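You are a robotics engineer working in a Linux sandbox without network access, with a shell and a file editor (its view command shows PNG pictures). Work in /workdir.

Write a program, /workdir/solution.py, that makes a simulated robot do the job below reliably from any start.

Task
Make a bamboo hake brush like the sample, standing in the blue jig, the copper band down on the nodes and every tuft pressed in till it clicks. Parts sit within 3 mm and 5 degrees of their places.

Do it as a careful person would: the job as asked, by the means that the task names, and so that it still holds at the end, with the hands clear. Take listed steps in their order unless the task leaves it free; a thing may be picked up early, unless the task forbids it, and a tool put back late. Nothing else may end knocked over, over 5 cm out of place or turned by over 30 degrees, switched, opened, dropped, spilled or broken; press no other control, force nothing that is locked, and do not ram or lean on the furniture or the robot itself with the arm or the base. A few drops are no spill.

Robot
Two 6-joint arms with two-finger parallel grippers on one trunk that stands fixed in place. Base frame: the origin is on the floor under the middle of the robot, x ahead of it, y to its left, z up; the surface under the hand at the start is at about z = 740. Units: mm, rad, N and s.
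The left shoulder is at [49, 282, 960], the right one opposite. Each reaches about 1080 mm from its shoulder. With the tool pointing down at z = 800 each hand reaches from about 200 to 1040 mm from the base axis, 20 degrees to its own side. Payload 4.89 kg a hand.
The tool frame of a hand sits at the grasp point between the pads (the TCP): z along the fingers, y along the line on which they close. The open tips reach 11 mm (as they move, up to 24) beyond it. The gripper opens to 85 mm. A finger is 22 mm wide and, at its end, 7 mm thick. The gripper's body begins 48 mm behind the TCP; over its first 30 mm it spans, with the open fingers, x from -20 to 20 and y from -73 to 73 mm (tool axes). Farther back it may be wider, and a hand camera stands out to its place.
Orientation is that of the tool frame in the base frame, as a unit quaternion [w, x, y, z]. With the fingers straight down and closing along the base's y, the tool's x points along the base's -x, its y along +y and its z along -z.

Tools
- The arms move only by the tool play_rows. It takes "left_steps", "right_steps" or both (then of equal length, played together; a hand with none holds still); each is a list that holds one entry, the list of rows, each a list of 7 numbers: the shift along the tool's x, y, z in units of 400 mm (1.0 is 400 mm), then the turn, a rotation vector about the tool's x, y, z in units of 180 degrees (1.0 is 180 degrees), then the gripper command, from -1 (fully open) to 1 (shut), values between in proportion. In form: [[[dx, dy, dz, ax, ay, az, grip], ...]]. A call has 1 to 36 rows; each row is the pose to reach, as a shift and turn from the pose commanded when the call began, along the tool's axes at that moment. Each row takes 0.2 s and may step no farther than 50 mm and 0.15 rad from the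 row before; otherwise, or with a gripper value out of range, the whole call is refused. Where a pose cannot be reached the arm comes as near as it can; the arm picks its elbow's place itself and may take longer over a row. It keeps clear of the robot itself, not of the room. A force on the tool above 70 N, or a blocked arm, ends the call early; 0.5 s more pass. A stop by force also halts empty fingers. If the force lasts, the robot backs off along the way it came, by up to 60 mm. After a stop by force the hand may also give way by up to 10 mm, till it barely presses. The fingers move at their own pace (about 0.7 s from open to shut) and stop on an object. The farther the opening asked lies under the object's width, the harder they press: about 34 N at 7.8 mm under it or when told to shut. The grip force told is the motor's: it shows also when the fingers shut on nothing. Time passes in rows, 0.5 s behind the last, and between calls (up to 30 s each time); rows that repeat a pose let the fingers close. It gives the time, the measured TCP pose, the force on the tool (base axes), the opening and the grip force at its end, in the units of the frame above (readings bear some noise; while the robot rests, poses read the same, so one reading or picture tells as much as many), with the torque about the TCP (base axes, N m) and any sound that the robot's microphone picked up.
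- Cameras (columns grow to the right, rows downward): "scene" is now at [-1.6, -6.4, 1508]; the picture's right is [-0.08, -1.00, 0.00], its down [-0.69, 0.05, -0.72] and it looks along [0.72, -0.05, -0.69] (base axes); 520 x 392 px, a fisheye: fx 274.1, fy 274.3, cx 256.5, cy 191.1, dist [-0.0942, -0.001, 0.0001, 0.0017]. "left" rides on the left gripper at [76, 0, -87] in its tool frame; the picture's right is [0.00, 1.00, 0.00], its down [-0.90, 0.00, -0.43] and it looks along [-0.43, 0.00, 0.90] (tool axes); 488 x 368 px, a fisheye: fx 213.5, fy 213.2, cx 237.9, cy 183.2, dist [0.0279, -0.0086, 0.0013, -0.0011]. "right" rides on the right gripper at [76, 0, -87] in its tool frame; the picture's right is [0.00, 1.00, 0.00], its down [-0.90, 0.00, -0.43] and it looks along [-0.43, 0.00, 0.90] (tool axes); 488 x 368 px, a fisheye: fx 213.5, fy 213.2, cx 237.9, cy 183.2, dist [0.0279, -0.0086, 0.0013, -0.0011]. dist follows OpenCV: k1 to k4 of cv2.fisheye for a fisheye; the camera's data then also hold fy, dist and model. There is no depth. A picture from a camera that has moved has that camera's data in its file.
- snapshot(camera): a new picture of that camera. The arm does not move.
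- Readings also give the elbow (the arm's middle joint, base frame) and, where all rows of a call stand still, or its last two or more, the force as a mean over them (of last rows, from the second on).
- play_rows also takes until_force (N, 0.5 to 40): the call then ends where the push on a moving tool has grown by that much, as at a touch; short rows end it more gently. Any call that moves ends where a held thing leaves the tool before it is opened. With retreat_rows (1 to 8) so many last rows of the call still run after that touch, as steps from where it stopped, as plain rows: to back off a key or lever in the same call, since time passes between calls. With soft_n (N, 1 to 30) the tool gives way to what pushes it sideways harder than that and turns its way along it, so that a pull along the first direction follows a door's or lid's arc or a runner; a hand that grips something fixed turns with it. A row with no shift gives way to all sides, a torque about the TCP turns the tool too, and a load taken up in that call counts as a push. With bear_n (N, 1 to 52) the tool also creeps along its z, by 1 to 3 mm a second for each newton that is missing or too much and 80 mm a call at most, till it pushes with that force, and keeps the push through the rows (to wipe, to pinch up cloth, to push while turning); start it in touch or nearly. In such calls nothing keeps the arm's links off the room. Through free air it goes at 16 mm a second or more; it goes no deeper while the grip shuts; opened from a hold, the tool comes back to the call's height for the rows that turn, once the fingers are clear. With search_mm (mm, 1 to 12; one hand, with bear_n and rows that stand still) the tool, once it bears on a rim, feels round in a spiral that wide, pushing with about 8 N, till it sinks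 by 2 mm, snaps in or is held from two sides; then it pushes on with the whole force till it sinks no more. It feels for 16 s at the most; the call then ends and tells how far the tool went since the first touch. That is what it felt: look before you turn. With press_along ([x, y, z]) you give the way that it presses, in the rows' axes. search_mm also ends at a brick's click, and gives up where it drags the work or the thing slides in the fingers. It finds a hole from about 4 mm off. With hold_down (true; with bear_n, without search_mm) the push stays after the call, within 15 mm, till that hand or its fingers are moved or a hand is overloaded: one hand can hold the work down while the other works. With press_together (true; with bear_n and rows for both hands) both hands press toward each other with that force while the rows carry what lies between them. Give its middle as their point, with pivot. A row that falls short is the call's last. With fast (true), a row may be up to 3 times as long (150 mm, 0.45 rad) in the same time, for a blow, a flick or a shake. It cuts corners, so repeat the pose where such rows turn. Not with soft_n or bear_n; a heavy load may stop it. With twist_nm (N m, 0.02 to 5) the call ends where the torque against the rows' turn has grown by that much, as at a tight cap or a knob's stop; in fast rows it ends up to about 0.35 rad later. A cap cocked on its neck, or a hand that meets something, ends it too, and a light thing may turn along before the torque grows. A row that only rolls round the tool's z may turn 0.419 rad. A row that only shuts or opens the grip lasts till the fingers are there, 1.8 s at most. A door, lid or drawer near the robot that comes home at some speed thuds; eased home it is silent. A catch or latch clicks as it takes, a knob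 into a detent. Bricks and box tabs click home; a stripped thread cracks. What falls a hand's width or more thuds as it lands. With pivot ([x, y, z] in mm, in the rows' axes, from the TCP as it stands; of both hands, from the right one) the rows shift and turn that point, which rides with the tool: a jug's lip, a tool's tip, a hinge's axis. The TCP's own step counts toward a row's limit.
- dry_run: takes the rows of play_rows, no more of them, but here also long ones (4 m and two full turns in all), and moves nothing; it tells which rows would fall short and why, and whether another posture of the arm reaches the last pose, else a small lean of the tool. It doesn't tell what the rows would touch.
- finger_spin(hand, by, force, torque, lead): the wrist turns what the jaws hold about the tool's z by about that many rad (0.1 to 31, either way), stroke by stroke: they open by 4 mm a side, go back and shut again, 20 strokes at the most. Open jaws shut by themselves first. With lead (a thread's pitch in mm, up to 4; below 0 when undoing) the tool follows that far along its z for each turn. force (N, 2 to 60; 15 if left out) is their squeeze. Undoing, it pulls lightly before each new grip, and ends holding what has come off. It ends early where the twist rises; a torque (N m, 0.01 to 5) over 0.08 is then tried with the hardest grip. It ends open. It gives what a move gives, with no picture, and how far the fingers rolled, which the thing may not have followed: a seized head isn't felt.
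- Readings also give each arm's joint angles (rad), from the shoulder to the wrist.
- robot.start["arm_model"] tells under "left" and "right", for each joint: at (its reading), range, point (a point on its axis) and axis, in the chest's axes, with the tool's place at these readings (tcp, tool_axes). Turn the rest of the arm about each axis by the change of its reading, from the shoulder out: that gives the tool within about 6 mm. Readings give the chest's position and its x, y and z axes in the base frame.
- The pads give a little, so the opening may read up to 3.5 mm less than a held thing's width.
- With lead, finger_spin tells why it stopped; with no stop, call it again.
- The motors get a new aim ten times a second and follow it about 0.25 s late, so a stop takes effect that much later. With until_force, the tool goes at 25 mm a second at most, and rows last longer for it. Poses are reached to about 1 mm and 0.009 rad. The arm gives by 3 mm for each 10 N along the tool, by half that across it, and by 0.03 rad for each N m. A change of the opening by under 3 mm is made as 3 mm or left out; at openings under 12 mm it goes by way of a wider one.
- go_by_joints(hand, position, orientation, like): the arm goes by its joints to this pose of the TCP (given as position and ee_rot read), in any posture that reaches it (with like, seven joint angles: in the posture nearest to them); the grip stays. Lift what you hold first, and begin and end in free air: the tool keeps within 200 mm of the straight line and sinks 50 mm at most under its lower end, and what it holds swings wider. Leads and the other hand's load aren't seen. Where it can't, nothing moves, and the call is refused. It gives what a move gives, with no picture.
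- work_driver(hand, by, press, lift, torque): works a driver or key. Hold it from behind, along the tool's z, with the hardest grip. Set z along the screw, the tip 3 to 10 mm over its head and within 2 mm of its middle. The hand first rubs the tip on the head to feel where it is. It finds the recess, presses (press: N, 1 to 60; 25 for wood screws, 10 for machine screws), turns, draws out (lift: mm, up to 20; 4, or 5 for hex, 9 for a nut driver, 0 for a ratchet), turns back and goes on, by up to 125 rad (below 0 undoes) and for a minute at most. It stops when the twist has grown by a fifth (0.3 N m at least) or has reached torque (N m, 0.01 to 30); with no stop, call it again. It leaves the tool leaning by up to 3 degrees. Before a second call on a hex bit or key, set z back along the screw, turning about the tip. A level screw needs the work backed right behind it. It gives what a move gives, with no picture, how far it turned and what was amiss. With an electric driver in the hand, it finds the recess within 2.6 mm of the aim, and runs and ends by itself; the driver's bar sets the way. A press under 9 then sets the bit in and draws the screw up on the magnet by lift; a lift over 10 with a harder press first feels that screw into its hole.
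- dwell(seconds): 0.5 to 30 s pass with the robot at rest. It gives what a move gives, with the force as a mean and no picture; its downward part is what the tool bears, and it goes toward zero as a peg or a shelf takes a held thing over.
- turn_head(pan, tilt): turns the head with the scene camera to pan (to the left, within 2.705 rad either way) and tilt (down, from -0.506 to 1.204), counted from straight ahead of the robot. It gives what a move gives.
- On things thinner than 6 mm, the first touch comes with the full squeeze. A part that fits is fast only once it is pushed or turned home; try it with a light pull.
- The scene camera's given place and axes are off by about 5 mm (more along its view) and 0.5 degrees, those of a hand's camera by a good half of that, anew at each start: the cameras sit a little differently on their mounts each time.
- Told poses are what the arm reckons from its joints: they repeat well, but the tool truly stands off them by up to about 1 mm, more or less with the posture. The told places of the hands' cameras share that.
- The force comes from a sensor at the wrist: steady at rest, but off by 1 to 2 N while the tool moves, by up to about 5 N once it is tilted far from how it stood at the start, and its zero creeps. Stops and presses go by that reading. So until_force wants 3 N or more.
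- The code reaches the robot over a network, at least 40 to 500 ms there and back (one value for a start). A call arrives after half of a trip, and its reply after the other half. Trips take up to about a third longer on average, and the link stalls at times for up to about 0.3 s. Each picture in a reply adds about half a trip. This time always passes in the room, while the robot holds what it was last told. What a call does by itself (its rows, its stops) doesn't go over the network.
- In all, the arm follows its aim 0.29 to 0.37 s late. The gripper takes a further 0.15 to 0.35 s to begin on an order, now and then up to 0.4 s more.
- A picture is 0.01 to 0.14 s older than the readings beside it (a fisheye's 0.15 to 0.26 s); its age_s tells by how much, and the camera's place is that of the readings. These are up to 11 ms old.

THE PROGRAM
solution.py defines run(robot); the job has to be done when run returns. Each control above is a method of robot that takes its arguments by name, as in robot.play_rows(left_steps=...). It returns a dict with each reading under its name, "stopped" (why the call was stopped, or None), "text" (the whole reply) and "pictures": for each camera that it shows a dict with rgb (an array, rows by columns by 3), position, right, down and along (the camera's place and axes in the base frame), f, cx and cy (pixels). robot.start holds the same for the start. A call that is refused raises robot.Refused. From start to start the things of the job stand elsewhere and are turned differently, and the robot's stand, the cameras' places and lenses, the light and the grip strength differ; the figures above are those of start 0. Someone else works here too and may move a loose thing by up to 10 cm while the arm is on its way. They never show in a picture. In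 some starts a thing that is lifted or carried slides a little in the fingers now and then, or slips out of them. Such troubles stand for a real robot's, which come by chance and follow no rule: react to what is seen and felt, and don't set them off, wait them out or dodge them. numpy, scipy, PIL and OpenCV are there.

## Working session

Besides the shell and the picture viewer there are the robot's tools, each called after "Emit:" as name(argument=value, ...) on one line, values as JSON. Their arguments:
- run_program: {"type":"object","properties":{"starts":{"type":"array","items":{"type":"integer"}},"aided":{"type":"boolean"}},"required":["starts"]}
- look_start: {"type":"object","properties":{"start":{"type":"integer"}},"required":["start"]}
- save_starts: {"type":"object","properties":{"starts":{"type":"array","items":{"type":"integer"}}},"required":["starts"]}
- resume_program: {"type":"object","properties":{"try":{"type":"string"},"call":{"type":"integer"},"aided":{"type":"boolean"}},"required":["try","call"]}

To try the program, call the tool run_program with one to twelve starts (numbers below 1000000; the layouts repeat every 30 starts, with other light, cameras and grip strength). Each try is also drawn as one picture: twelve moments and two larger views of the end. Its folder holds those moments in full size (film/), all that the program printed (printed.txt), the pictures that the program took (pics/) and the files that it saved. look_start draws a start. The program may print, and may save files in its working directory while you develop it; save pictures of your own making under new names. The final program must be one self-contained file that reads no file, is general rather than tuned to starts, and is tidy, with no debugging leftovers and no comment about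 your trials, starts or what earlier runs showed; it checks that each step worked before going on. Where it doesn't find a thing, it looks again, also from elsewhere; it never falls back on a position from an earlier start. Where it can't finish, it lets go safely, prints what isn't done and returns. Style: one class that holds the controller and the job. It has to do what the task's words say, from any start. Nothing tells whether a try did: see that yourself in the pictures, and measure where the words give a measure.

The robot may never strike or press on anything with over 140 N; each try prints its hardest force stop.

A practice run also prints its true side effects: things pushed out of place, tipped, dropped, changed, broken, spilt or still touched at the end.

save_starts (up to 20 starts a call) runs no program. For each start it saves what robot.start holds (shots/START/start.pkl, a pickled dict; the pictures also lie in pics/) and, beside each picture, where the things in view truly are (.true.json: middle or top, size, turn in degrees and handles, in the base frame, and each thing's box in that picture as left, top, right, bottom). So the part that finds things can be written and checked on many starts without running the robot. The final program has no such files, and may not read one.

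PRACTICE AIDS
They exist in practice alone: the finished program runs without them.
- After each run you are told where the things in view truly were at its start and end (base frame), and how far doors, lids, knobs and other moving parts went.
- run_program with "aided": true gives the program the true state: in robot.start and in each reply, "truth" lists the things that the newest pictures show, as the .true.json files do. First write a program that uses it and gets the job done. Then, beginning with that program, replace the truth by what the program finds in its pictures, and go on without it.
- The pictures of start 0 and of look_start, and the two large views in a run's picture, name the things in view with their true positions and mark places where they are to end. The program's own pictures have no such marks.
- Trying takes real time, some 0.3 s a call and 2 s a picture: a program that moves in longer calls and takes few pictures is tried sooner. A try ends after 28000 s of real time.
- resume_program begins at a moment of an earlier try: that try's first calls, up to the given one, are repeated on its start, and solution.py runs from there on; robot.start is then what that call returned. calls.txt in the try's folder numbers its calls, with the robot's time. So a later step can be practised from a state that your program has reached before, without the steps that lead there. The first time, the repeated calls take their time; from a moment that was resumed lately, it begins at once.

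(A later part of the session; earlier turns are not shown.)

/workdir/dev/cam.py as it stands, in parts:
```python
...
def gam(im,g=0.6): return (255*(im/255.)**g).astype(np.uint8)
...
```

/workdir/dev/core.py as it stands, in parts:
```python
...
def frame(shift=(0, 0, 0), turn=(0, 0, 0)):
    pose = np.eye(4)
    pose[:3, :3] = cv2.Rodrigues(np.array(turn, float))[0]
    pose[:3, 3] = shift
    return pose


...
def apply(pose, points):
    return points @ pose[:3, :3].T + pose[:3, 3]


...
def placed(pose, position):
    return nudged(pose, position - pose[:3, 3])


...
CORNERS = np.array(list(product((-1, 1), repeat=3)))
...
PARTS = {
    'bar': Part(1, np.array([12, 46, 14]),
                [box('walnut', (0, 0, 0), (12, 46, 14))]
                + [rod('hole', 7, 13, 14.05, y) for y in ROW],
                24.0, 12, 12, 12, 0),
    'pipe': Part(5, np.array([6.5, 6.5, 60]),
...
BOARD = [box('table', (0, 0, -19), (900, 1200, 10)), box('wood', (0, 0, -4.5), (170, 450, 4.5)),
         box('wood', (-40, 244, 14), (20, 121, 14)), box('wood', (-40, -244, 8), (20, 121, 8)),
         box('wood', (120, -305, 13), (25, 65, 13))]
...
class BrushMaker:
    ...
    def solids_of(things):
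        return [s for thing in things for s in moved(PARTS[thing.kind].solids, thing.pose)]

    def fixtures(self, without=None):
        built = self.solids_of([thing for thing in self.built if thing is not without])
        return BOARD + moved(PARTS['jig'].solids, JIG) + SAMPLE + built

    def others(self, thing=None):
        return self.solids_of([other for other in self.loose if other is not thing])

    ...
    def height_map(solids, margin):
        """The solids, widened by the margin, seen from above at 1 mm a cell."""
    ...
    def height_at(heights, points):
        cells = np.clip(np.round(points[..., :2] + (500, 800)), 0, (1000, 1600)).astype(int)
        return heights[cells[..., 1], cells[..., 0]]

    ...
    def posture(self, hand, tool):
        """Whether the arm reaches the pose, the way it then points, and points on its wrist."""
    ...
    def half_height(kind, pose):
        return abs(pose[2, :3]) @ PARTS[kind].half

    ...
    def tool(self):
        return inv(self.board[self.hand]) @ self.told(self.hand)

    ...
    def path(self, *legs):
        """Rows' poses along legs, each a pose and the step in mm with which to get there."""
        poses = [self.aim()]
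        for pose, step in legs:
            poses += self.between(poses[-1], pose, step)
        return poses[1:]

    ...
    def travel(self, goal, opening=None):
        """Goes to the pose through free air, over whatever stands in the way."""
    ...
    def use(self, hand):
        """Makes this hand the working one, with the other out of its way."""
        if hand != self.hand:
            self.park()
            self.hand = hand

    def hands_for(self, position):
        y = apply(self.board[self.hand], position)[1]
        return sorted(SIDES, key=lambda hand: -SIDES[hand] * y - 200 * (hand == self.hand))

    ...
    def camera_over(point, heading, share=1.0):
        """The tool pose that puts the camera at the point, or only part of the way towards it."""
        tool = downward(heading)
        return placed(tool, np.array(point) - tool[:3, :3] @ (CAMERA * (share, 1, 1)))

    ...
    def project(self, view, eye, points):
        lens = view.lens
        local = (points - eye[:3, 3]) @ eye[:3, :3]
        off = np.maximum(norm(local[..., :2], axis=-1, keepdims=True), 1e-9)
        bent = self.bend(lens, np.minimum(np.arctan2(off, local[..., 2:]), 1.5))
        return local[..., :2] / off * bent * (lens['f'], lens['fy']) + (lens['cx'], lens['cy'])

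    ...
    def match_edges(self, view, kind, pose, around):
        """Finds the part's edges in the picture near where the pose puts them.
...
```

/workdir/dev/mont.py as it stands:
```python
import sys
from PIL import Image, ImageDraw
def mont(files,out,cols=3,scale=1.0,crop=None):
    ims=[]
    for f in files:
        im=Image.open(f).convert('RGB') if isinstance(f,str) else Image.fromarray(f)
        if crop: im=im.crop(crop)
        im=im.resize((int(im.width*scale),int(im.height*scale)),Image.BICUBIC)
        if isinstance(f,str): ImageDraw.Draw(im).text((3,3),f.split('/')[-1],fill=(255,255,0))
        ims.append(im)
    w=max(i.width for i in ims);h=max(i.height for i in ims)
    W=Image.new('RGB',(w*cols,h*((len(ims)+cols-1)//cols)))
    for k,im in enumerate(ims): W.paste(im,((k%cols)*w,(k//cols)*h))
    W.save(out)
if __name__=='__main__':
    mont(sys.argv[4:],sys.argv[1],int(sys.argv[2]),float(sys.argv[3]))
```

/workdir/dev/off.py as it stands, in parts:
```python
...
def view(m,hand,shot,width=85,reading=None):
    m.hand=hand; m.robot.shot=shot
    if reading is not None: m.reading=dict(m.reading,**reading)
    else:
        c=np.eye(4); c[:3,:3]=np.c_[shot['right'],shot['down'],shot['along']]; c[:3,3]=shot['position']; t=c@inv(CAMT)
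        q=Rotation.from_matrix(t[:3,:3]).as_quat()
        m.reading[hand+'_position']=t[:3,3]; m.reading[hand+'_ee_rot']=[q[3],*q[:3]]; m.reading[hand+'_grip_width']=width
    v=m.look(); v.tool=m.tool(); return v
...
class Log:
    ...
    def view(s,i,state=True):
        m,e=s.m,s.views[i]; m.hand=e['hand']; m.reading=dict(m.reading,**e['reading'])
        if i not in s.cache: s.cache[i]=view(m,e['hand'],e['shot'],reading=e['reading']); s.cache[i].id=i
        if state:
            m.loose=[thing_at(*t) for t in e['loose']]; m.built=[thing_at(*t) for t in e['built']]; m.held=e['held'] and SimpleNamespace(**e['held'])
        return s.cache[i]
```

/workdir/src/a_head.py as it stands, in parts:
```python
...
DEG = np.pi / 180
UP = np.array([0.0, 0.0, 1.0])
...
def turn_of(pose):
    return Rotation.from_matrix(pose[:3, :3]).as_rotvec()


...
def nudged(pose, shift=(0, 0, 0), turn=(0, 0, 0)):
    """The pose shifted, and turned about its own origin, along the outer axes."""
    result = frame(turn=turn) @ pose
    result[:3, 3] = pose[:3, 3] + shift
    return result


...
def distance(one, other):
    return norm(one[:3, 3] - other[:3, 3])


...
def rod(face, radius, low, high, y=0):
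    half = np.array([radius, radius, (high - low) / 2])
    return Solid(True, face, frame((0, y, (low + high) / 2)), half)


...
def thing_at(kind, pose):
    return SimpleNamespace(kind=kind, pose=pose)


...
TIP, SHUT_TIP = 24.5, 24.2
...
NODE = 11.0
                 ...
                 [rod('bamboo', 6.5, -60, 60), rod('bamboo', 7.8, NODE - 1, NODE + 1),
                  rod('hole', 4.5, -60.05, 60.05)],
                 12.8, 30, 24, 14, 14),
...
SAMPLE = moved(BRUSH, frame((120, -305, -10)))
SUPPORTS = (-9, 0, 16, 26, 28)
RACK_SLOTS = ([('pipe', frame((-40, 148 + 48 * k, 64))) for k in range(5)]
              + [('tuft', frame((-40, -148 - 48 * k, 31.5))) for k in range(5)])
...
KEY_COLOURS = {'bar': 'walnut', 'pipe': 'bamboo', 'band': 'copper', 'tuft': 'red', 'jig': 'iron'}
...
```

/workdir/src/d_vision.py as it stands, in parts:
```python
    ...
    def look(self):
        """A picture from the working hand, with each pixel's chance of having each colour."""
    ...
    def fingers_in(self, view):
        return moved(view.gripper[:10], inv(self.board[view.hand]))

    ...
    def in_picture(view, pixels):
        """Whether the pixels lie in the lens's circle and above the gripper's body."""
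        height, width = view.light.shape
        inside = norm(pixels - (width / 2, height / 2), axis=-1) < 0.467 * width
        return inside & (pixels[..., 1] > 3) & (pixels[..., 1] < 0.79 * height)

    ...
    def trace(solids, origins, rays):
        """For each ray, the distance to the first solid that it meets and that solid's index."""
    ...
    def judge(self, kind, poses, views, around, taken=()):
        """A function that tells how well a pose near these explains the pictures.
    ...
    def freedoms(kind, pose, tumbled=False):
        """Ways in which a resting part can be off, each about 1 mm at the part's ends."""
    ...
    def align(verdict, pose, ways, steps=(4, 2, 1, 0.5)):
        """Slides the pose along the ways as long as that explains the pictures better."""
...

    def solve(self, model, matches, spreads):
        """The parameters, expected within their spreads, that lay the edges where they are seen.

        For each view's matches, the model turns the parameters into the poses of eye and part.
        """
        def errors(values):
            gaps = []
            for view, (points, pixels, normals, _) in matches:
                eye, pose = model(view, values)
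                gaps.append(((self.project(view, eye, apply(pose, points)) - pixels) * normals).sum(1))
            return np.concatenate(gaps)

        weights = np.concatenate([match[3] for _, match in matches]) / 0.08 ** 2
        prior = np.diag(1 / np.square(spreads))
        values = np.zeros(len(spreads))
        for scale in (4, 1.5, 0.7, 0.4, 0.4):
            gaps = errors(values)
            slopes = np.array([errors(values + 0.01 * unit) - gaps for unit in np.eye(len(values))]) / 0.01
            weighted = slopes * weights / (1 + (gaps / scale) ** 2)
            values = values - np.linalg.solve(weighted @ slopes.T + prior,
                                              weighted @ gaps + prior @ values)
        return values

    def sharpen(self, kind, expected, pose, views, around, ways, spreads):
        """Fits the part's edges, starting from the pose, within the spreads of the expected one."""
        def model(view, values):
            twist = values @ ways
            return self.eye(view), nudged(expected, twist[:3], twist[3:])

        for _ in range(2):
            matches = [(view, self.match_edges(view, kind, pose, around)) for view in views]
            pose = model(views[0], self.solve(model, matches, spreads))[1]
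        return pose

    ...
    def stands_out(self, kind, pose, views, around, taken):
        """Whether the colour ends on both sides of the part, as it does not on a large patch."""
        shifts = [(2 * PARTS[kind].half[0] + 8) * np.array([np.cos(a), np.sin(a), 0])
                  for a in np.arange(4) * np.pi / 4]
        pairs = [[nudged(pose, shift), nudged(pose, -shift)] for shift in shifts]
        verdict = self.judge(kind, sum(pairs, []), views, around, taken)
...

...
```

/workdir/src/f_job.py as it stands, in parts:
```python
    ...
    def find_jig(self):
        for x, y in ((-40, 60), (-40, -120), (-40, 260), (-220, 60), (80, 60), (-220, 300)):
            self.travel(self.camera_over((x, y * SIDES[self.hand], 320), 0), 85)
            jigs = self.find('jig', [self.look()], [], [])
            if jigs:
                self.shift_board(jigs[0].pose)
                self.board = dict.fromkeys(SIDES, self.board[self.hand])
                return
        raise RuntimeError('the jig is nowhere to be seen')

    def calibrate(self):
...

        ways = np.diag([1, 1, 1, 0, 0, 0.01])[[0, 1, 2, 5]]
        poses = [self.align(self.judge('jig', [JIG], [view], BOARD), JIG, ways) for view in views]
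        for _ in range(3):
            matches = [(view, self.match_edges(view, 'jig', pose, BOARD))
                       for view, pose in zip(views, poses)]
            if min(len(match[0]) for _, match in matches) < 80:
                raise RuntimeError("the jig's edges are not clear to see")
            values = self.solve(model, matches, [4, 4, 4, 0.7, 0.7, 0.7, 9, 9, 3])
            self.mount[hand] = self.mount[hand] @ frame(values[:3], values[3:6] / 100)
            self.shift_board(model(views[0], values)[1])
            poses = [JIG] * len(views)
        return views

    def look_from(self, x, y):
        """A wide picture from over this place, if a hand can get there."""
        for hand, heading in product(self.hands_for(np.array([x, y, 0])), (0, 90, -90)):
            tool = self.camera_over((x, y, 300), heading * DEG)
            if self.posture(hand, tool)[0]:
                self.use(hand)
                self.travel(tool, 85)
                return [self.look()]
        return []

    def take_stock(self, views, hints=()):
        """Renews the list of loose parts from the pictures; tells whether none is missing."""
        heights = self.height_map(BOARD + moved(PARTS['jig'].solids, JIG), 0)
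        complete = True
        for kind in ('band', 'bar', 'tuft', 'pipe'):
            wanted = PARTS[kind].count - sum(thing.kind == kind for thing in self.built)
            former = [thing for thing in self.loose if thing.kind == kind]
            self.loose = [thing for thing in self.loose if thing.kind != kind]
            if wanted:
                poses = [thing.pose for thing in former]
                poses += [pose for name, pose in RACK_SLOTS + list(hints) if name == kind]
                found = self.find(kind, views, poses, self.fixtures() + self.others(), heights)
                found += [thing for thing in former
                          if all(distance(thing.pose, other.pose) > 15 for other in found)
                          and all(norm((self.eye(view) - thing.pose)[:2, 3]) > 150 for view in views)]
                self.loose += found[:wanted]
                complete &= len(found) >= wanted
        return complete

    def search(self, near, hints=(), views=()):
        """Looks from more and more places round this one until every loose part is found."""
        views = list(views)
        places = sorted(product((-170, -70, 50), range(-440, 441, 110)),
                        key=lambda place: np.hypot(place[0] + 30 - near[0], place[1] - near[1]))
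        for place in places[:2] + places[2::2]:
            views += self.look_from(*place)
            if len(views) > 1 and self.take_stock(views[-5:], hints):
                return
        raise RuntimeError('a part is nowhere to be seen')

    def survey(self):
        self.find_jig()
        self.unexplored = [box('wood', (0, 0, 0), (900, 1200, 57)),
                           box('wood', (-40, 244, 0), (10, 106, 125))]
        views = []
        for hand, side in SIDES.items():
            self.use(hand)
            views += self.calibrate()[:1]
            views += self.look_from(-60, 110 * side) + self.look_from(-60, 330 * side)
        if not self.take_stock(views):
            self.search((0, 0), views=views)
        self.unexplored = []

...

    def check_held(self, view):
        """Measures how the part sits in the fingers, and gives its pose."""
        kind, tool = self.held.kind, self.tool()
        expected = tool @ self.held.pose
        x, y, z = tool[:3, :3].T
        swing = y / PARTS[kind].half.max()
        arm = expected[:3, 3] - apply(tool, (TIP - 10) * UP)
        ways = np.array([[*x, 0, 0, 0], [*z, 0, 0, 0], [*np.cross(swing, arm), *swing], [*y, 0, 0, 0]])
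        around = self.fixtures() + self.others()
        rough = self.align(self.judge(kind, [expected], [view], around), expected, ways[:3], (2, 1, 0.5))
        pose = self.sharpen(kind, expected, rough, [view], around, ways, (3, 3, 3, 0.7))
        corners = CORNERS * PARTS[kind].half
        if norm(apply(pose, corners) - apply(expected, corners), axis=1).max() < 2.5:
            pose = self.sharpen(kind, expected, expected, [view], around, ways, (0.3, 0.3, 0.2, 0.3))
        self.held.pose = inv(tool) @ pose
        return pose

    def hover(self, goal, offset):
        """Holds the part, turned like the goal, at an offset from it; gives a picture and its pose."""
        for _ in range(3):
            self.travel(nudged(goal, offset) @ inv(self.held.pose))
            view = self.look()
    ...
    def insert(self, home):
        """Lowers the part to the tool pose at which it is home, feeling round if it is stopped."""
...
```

View /workdir/v/a.png

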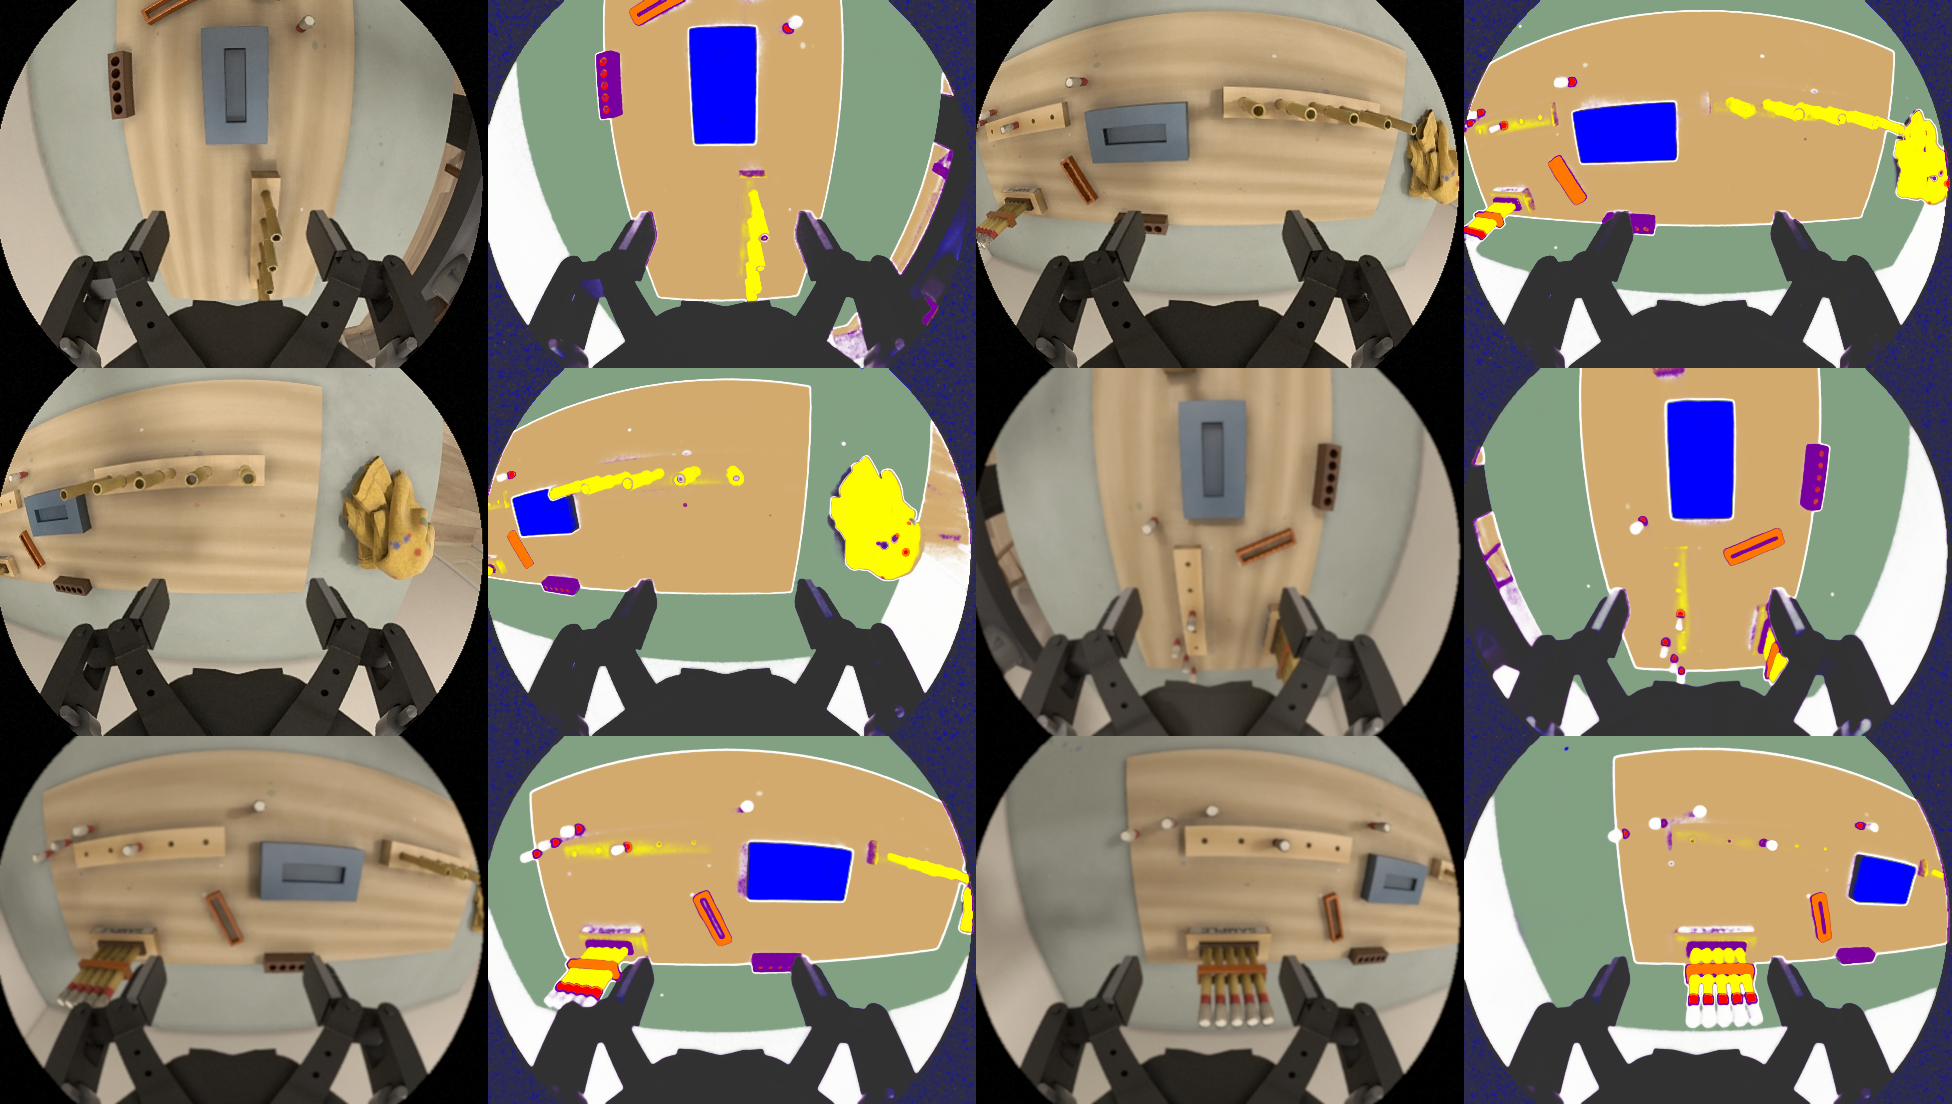

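```bash
cd /workdir && cat >> dev/off.py <<'EOF'
def edges(m,v,kind,pose,around,scale=5,pad=14,g=.7,size=None):
    eye=m.eye(v); o=m.project(v,eye,apply(pose,CORNERS*PARTS[kind].half)); c=(o.min(0)+o.max(0))/2
    hw=np.array(size)/2 if size else (o.max(0)-o.min(0))/2+pad
    x0,y0=np.maximum(c-hw,0).astype(int); x1,y1=np.minimum((x0,y0)+2*hw,v.light.shape[::-1]).astype(int)
    im=gam(cv2.resize(v.lens['rgb'][y0:y1,x0:x1],None,fx=scale,fy=scale,interpolation=cv2.INTER_CUBIC),g).copy()
    P,px,n,w=m.match_edges(v,kind,pose,around); pr=m.project(v,eye,apply(pose,P))
    f=lambda p:tuple(np.int32(np.round(((p-(x0,y0))+.5)*scale-.5)).tolist())
    for a,b in zip(pr,px): cv2.line(im,f(a),f(b),(255,0,0),1); cv2.circle(im,f(a),1,(0,255,255),-1)
    cv2.putText(im,str(getattr(v,'id','')),(3,14),0,.5,(255,255,255))
    return im
EOF
cat > dev/t7.py <<'EOF'
from off import *
L=Log(10); m=L.m; ims=[]
for i in (18,38,52,57,62,48):
    v=L.view(i); k=m.held.kind
    ims.append(edges(m,v,k,m.tool()@m.held.pose,m.fixtures()+m.others(),5,size=(100,130)))
mont(ims,'v/a.png',3)
EOF
python3 dev/t7.py
```

```text
(no output)
```

View /workdir/v/a.png

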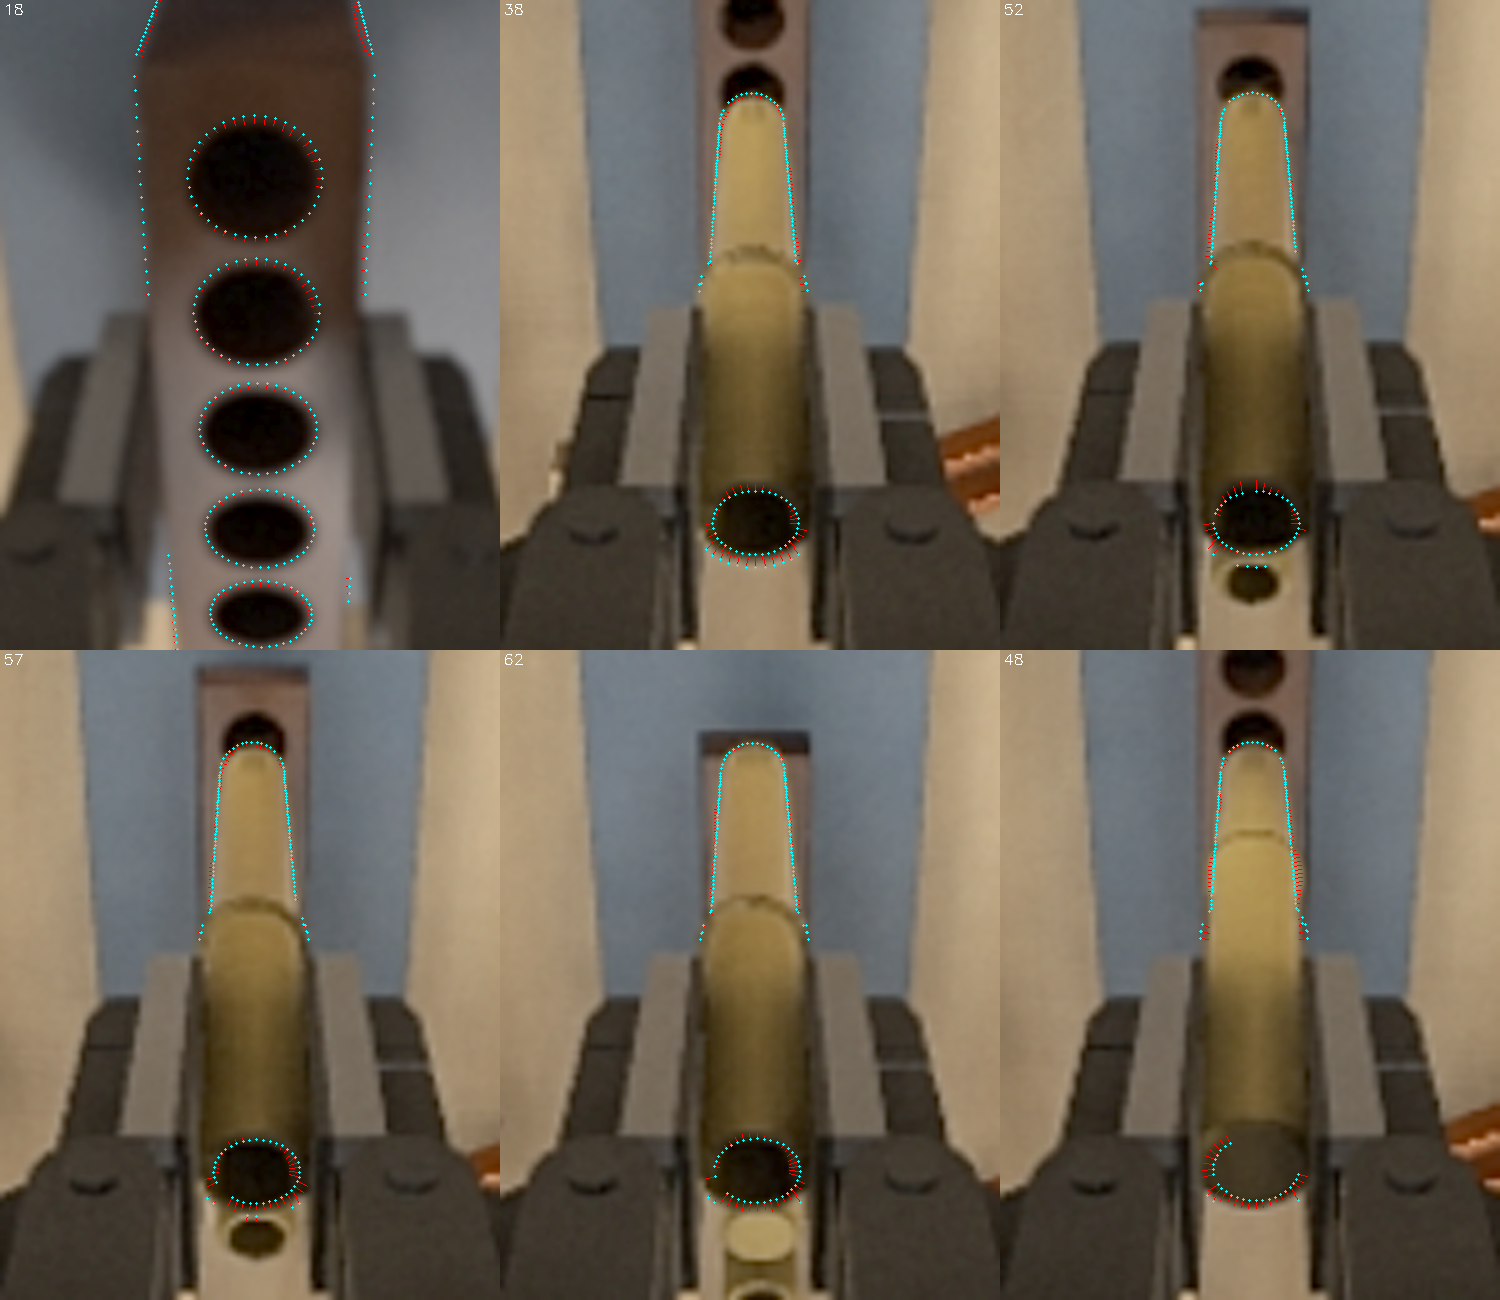

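```bash
cd /workdir && cat > dev/t7.py <<'EOF'
from off import *
L=Log(10); m=L.m; ims=[]
for i,p in ((39,placed(frame(turn=(-np.pi/2,0,0)),(79.5,92.8,7.2))),(40,placed(frame(turn=(-np.pi/2,0,0)),(79.5,92.8,7.2))),(46,frame((120,110,60))),(36,frame((-39.5,243.7,64))),(37,frame((-39.5,243.7,64))),(73,frame((0,0,78)))):
    v=L.view(i); 
    ims.append(edges(m,v,'pipe',p,m.fixtures() if i!=73 else BOARD,3,size=(180,200)))
mont(ims,'v/a.png',3)
print(L.views[5]['truth'][:3])
EOF
python3 dev/t7.py
```

```text
[{'name': 'walnut butt bar', 'centre': [857.0, -31.0, 763.0], 'size': [92.0, 24.0, 28.0], 'yaw': 88.0, 'tilt': 0, 'foot_top_z': [749.0, 777.0]}, {'name': 'bamboo pipe', 'centre': [660.0, 325.0, 813.0], 'size': [16.0, 16.0, 120.0], 'yaw': -90.0, 'tilt': 0, 'foot_top_z': [753.0, 873.0]}, {'name': 'bamboo pipe', 'centre': [660.0, 277.0, 813.0], 'size': [16.0, 16.0, 120.0], 'yaw': -90.0, 'tilt': 0, 'foot_top_z': [753.0, 873.0]}]
```

View /workdir/v/a.png

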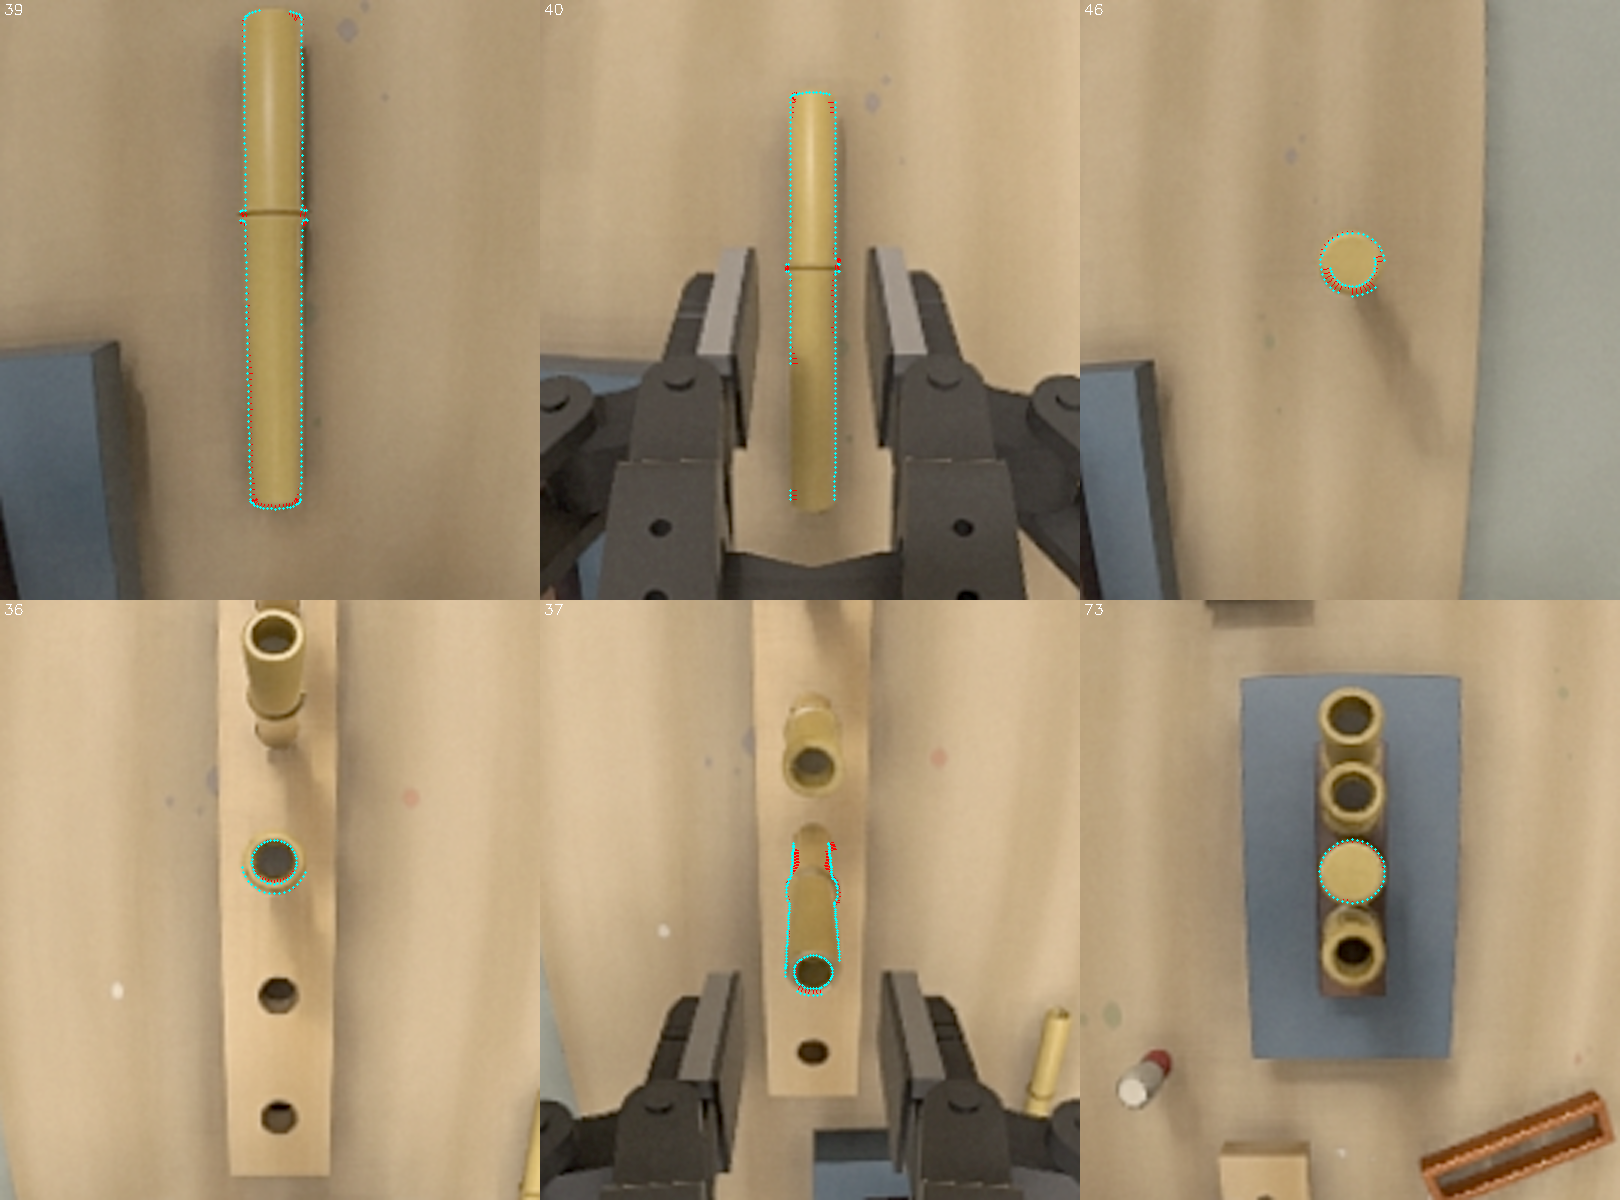

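```bash
cd /workdir && cat > dev/ed.py <<'EOF'
import re,sys
def sub(p,a,b,n=1):
    s=open('src/'+p).read(); assert s.count(a)>=1,(p,a); assert n!=1 or s.count(a)==1,(p,a,s.count(a)); open('src/'+p,'w').write(s.replace(a,b))
def method(p,name,text):
    s=open('src/'+p).read(); m=re.search(r'(    @staticmethod\n)?    def %s\(.*?\n(?=\n    (?:def |@|# ----)|\n\ndef |\n*\Z)'%name,s,re.S); assert m,name
    open('src/'+p,'w').write(s[:m.start()]+text.strip('\n')+'\n'+s[m.end():] if text else s[:m.start()]+s[m.end()+1:])
EOF
python3 - <<'EOF'
import sys; sys.path.insert(0,'dev')
from ed import *
sub('a_head.py',"rod('hole', 4.5, -60.05, 60.05)","rod('hole', 4.5, 50, 60.05)")
sub('d_vision.py',"def solve(self, model, matches, spreads):","def solve(self, model, matches, spreads, noise):")
sub('d_vision.py',"""        For each view's matches, the model turns the parameters into the poses of eye and part.
""","""        For each view's matches, the model turns the parameters into the poses of eye and part.
        The noise is the error, in pixels, that the points of one edge have in common.
""")
sub('d_vision.py',"/ 0.08 ** 2","/ noise ** 2")
sub('d_vision.py',"self.solve(model, matches, spreads))[1]","self.solve(model, matches, spreads, 0.3))[1]")
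sub('f_job.py',"[4, 4, 4, 0.7, 0.7, 0.7, 9, 9, 3])","[4, 4, 4, 0.7, 0.7, 0.7, 9, 9, 3], 0.08)")
method('d_vision.py','measure','''
    def end_for_end(self, pose, view):
        """A pipe's pose, reversed if need be: its open end has a dark bore and the node near it."""
        def light(points):
            pixels = self.project(view, self.eye(view), points)
            return map_coordinates(view.light, pixels.T[::-1], order=1, mode='nearest')

        middle, axis = pose[:3, 3], pose[:3, 2]
        if abs(axis[2]) > 0.7:
            ring = (middle + 60 * UP) + CORNERS[::2] * (3.9, 3.9, 0)
            bore = np.median(light(ring)) - light(middle[None] + 60 * UP)[0] > 0.22
            right = bore == (axis[2] > 0)
        else:
            lines = [light(middle + 6.5 * UP + np.outer(node + np.arange(-4, 4.1, 0.5), axis))
                     for node in (NODE, -NODE)]
            dips = [(line[0] + line[-1]) / 2 - line.min() for line in lines]
            right = dips[0] > dips[1]
        return pose if right else pose @ frame(turn=(np.pi, 0, 0))

    def measure(self, thing, views):
        """Updates the pose of a resting thing from close pictures, the first from above it."""
        kind, around = thing.kind, self.fixtures() + self.others(thing)
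        ways = self.freedoms(kind, thing.pose)
        pose = self.align(self.judge(kind, [thing.pose], views, around), thing.pose, ways)
        if self.judge(kind, [pose], views[-1:], around)(pose)[1] < 0.5:
            raise RuntimeError(f'the {kind} is not where it was')
        if kind == 'pipe':
            pose = self.end_for_end(pose, views[0])
        thing.pose = self.sharpen(kind, pose, pose, views, around, ways, [2] * len(ways))
''')
method('d_vision.py','guesses','''
    def patches(self, kind, view, known):
        """Rays to the patches of the part's colour that the known solids do not account for."""
        eye = self.eye(view)
        mask = np.uint8(view.chance[KEY_COLOURS[kind]] > 0.5)
        if kind != 'tuft':
            mask = cv2.morphologyEx(mask, cv2.MORPH_OPEN, np.ones((2, 2)))
        pixels = np.argwhere(mask)[:, ::-1]
        known = [solid._replace(half=solid.half + 3) for solid in known + self.fingers_in(view)]
        hidden = self.trace(known, eye[:3, 3], self.rays(view, eye, pixels))[1] >= 0
        mask[tuple(pixels[hidden | ~self.in_picture(view, pixels)].T[::-1])] = 0
        _, _, stats, centres = cv2.connectedComponentsWithStats(mask)
        areas, centres = stats[1:, cv2.CC_STAT_AREA], centres[1:]
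        order = [k for k in np.argsort(-areas) if areas[k] >= (5 if kind == 'tuft' else 40)]
        rays = self.rays(view, eye, centres[order])
        return rays[rays[:, 2] < -0.35][:8]

    def guesses(self, kind, views, around):
        """Groups of poses at rest, each of which would show the part at a patch of its colour."""
        part = PARTS[kind]
        alike = [solid for solid in around if solid.face == KEY_COLOURS[kind]]
        key = next(s.pose[:3, 3] for s in part.solids if s.face == KEY_COLOURS[kind]) * UP
        heights = self.height_map([solid for solid in around if solid.face in SUPPORT_FACES], 0)
        groups = []
        for view in views:
            origin = self.eye(view)[:3, 3]
            for ray, (turn, span, supports) in product(self.patches(kind, view, alike), STANCES[kind]):
                stance = frame(turn=np.array(turn) * DEG)
                for support in supports:
                    level = support + self.half_height(kind, stance) + apply(stance, key)[2]
                    point = origin + ray * (level - origin[2]) / ray[2]
                    borne = (abs(self.height_at(heights, point + 8 * CORNERS) - support) < 1).any()
                    if (borne or not around) and not any(
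                            turn == other and norm(point - place) < 6 for other, place, _ in groups):
                        poses = [nudged(stance, turn=yaw * DEG * UP) for yaw in range(0, span, 15)]
                        groups.append((turn, point, [placed(p, point - apply(p, key)) for p in poses]))
        return [poses for _, _, poses in groups]
''')
method('d_vision.py','find','''
    def find(self, kind, views, groups, around):
        """The parts of this kind that the pictures show near the groups of poses, best first."""
        alike = [solid for solid in around if solid.face == KEY_COLOURS[kind]]
        offers = []
        for poses in groups:
            verdict = self.judge(kind, poses, views, around, alike)
            pose = max(poses, key=lambda option: verdict(option)[0])
            if verdict(pose)[1] > 0.25:
                verdict = self.judge(kind, [pose], views, around, alike)
                pose = self.align(verdict, pose, self.freedoms(kind, pose), (4, 2, 1))
                offers.append((verdict(pose)[0], pose))
        found = []
        for score, pose in sorted(offers, key=lambda offer: -offer[0]):
            if score > 0 and all(distance(pose, other.pose) > 11 for other in found):
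                taken = alike + self.solids_of(found)
                own, share, size = self.judge(kind, [pose], views, around, taken)(pose)
                if (own > 0.4 * score and share > 0.55 and size > 80
                        and self.stands_out(kind, pose, views, around, taken)):
                    found.append(thing_at(kind, pose))
        return found
''')
sub('a_head.py',"SUPPORTS = (-9, 0, 16, 26, 28)\n","""# How a part can rest: its turn from upright in degrees, over how many degrees of heading it
# looks different, and the heights of the surfaces on which it may rest like that.
LOW, ANY = (-9, 0), (-9, 0, 16, 26, 28)
SUPPORT_FACES = ('table', 'wood', 'iron')
STANCES = {
    'bar': [((0, 0, 0), 180, ANY), ((90, 0, 0), 360, LOW), ((0, 90, 0), 360, ANY), ((0, 180, 0), 180, ANY)],
    'pipe': [((0, 0, 0), 1, LOW), ((90, 0, 0), 180, ANY)],
    'band': [((0, 0, 0), 180, ANY), ((90, 0, 0), 180, LOW), ((0, 90, 0), 180, ANY)],
    'tuft': [((0, 0, 0), 1, ANY), ((90, 0, 0), 360, ANY), ((0, 180, 0), 1, LOW)],
    'jig': [((0, 0, 0), 180, (0,))],
}
""")
sub('f_job.py',"jigs = self.find('jig', [self.look()], [], [])","views = [self.look()]\n            jigs = self.find('jig', views, self.guesses('jig', views, []), [])")
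method('f_job.py','look_from','''
    def look_from(self, x, y, headings=(0, 90, -90)):
        """A wide picture from over this place, if a hand can get there."""
        for hand, heading in product(self.hands_for(np.array([x, y, 0])), headings):
            tool = self.camera_over((x, y, 300), heading * DEG)
            if self.posture(hand, tool)[0]:
                self.use(hand)
                self.travel(tool, 85)
                return [self.look()]
        return []
''')
method('f_job.py','take_stock','''
    def take_stock(self, views, hints=()):
        """Renews the list of loose parts from the pictures; tells whether none is missing."""
        def lacking(kind):
            return PARTS[kind].count - sum(thing.kind == kind for thing in self.built + self.loose)

        def add(kind, groups):
            found = self.find(kind, views, groups, self.fixtures() + self.others())
            self.loose += found[:lacking(kind)]

        def in_sight(pose, limit):
            return any(norm((self.eye(view) - pose)[:2, 3]) < limit for view in views)

        former = [(thing.kind, thing.pose) for thing in self.loose if in_sight(thing.pose, 150)]
        self.loose = [thing for thing in self.loose if not in_sight(thing.pose, 150)]
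        kinds = ('band', 'bar', 'tuft', 'pipe')
        for kind in filter(lacking, kinds):
            add(kind, [[pose] for name, pose in [*former, *RACK_SLOTS, *hints]
                       if name == kind and in_sight(pose, 330)])
        for kind in filter(lacking, kinds):
            add(kind, self.guesses(kind, views, self.fixtures() + self.others()))
        return not any(map(lacking, kinds))
''')
method('f_job.py','search','''
    def search(self, near, hints=(), views=()):
        """Looks from more and more places round this one until every loose part is found."""
        views = list(views)
        places = sorted(product((-270, -140, 50, 200), range(-560, 561, 160)),
                        key=lambda place: np.hypot(place[0] + 30 - near[0], place[1] - near[1]))
        for place in places:
            new = self.look_from(*place)
            views += new
            if new and len(views) > 1 and self.take_stock(views[-4:], hints):
                return
        raise RuntimeError('a part is nowhere to be seen')
''')
sub('f_job.py',"views += self.look_from(-60, 110 * side) + self.look_from(-60, 330 * side)","views += self.look_from(80, 160 * side, (90 * side, 0)) + self.look_from(-150, 260 * side)")
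method('f_job.py','check_held','''
    def check_held(self, view):
        """Gives the held part's pose, and notes it if the part has slid in the fingers."""
        kind, tool, eye = self.held.kind, self.tool(), self.eye(view)
        part, expected = PARTS[kind], tool @ self.held.pose
        x, y, z = tool[:3, :3].T
        swing = y / part.half.max()
        arm = expected[:3, 3] - apply(tool, (TIP - 10) * UP)
        ways = np.array([[*z, 0, 0, 0], [*np.cross(swing, arm), *swing], [*x, 0, 0, 0], [*y, 0, 0, 0]])
        around = self.fixtures() + self.others()
        verdict = self.judge(kind, [expected], [view], around)
        rough = self.align(verdict, expected, ways[:2 if part.solids[0].round else 3], (3, 1.5, 0.7))
        pose = self.sharpen(kind, expected, rough, [view], around, ways, (3, 3, 1.5, 0.7))
        ends = np.outer((-1, 1), part.half * (part.half == part.half.max()))
        seen, due = (self.project(view, eye, apply(option, ends)) for option in (pose, expected))
        self.slide = norm(seen - due, axis=1)
        if norm(seen - due, axis=1).max() < 2:
            pose = self.sharpen(kind, expected, expected, [view], around, ways, (0.2, 0.2, 0.2, 0.3))
        self.held.pose = inv(tool) @ pose
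        return pose
''')
EOF
cat > dev/t8.py <<'EOF'
from off import *
L=Log(int(sys.argv[1])); m=L.m
rng=np.random.default_rng(0)
for e in L.views:
    if e['by']!='hover' or (len(sys.argv)>2 and str(e['id']) not in sys.argv[2:]): continue
    v=L.view(e['id']); p0=m.held.pose.copy(); k=m.held.kind; foot=lambda p:apply(p,-PARTS[k].half[2]*UP)
    def rep(tag):
        q=m.held.pose; print('   ',tag,'px',m.slide,'foot err',foot(q)-foot(p0),'swing %.2f'%(turn_of(q@inv(p0))[1]/DEG))
    print(e['id'],k); m.check_held(v); rep('none      ')
    for name,d in (('z+4',frame((0,0,-4))),('x+3',frame((-3,0,0))),('x-3',frame((3,0,0))),('sw4',frame((0,0,14))@frame(turn=(0,4*DEG,0))@frame((0,0,-14))),('z8sw-6',frame((0,0,6))@frame(turn=(0,-6*DEG,0))@frame((0,0,-14)))):
        m.held.pose=d@p0; m.check_held(v); rep('%-10s'%name)
EOF
python3 dev/t8.py 10 18 38 52 57 62 68 72
```

```text
18 bar
    none       px [1.58 0.51] foot err [-0.08 -0.1  -0.05] swing -0.02
    z+4        px [1.16 3.54] foot err [-0.38 -0.21 -0.13] swing 0.31
    x+3        px [2.66 1.93] foot err [-2.35 -0.26  1.86] swing -0.68
    x-3        px [4.75 2.57] foot err [ 1.09 -0.14 -1.46] swing 0.82
    sw4        px [0.98 4.03] foot err [-0.92 -0.23  0.48] swing 0.09
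    z8sw-6     px [1.21 0.17] foot err [-2.71 -0.03 -8.13] swing -6.00
38 pipe
    none       px [0.78 1.34] foot err [-0.06  0.08  0.01] swing -0.03
    z+4        px [0.51 4.81] foot err [-0.43  0.19 -1.5 ] swing -0.72
    x+3        px [2.04 5.29] foot err [-1.95  0.1   3.2 ] swing 0.03
    x-3        px [3.6  3.03] foot err [-0.24  0.25 -1.78] swing -1.29
    sw4        px [7.   2.61] foot err [-0.9   0.18  0.69] swing -0.38
    z8sw-6     px [10.66  6.84] foot err [-1.21  0.18 -2.81] swing -1.54
52 pipe
    none       px [0.15 1.08] foot err [ 0.02 -0.05  0.01] swing 0.00
    z+4        px [1.36 5.25] foot err [ 0.48 -0.14 -1.39] swing -0.39
    x+3        px [2.87 5.62] foot err [-1.08 -0.06  3.34] swing 0.39
    x-3        px [2.77 3.57] foot err [ 0.93 -0.19 -2.51] swing -0.86
    sw4        px [1.96 2.81] foot err [ 4.38 -0.18  1.25] swing 2.35
    z8sw-6     px [2.68 7.85] foot err [-9.32 -0.25 -4.42] swing -6.17
57 pipe
    none       px [0.98 0.8 ] foot err [-0.04 -0.05 -0.01] swing -0.01
    z+4        px [0.31 3.74] foot err [-0.33 -0.07 -2.26] swing -0.64
    x+3        px [1.84 4.09] foot err [-1.85 -0.03  2.32] swing 0.13
    x-3        px [3.74 3.1 ] foot err [-0.31 -0.07 -2.01] swing -1.39
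    sw4        px [6.98 2.06] foot err [-0.73 -0.1   0.19] swing -0.29
    z8sw-6     px [4.14 6.17] foot err [-7.51 -0.31 -4.72] swing -5.02
62 pipe
    none       px [0.19 1.3 ] foot err [-0.01  0.01 -0.01] swing -0.00
    z+4        px [1.02 3.15] foot err [ 0.46 -0.06 -2.28] swing -0.09
    x+3        px [2.54 4.62] foot err [-1.29  0.    2.93] swing 0.47
    x-3        px [2.64 5.62] foot err [ 1.43 -0.02 -3.52] swing -0.38
    sw4        px [4.96 0.21] foot err [ 1.77 -0.02 -0.6 ] swing 1.18
    z8sw-6     px [2.82 5.98] foot err [-8.76 -0.19 -5.26] swing -5.72
68 pipe
    none       px [0.53 1.53] foot err [-0.02 -0.13 -0.01] swing -0.00
    z+4        px [0.86 3.77] foot err [ 0.11 -0.32 -2.  ] swing -0.32
    x+3        px [2.33 2.32] foot err [-0.98 -0.34  1.39] swing 0.80
    x-3        px [3.   0.91] foot err [ 0.05 -0.33 -0.79] swing -1.50
    sw4        px [5.59 0.76] foot err [ 1.11 -0.35 -0.59] swing 0.79
    z8sw-6     px [3.39 6.61] foot err [-8.34 -0.3  -4.84] swing -5.53
72 pipe
    none       px [0.51 0.61] foot err [-0.03 -0.12 -0.01] swing -0.01
    z+4        px [0.73 3.18] foot err [ 0.17 -0.25 -2.46] swing -0.30
    x+3        px [2.16 1.83] foot err [-1.04 -0.27  1.06] swing 0.79
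    x-3        px [3.21 5.86] foot err [ 0.91 -0.27 -3.72] swing -0.64
    sw4        px [3.6  0.71] foot err [ 3.38 -0.28 -0.91] swing 2.05
    z8sw-6     px [4.59 5.92] foot err [-7.04 -0.12 -4.81] swing -4.73
```

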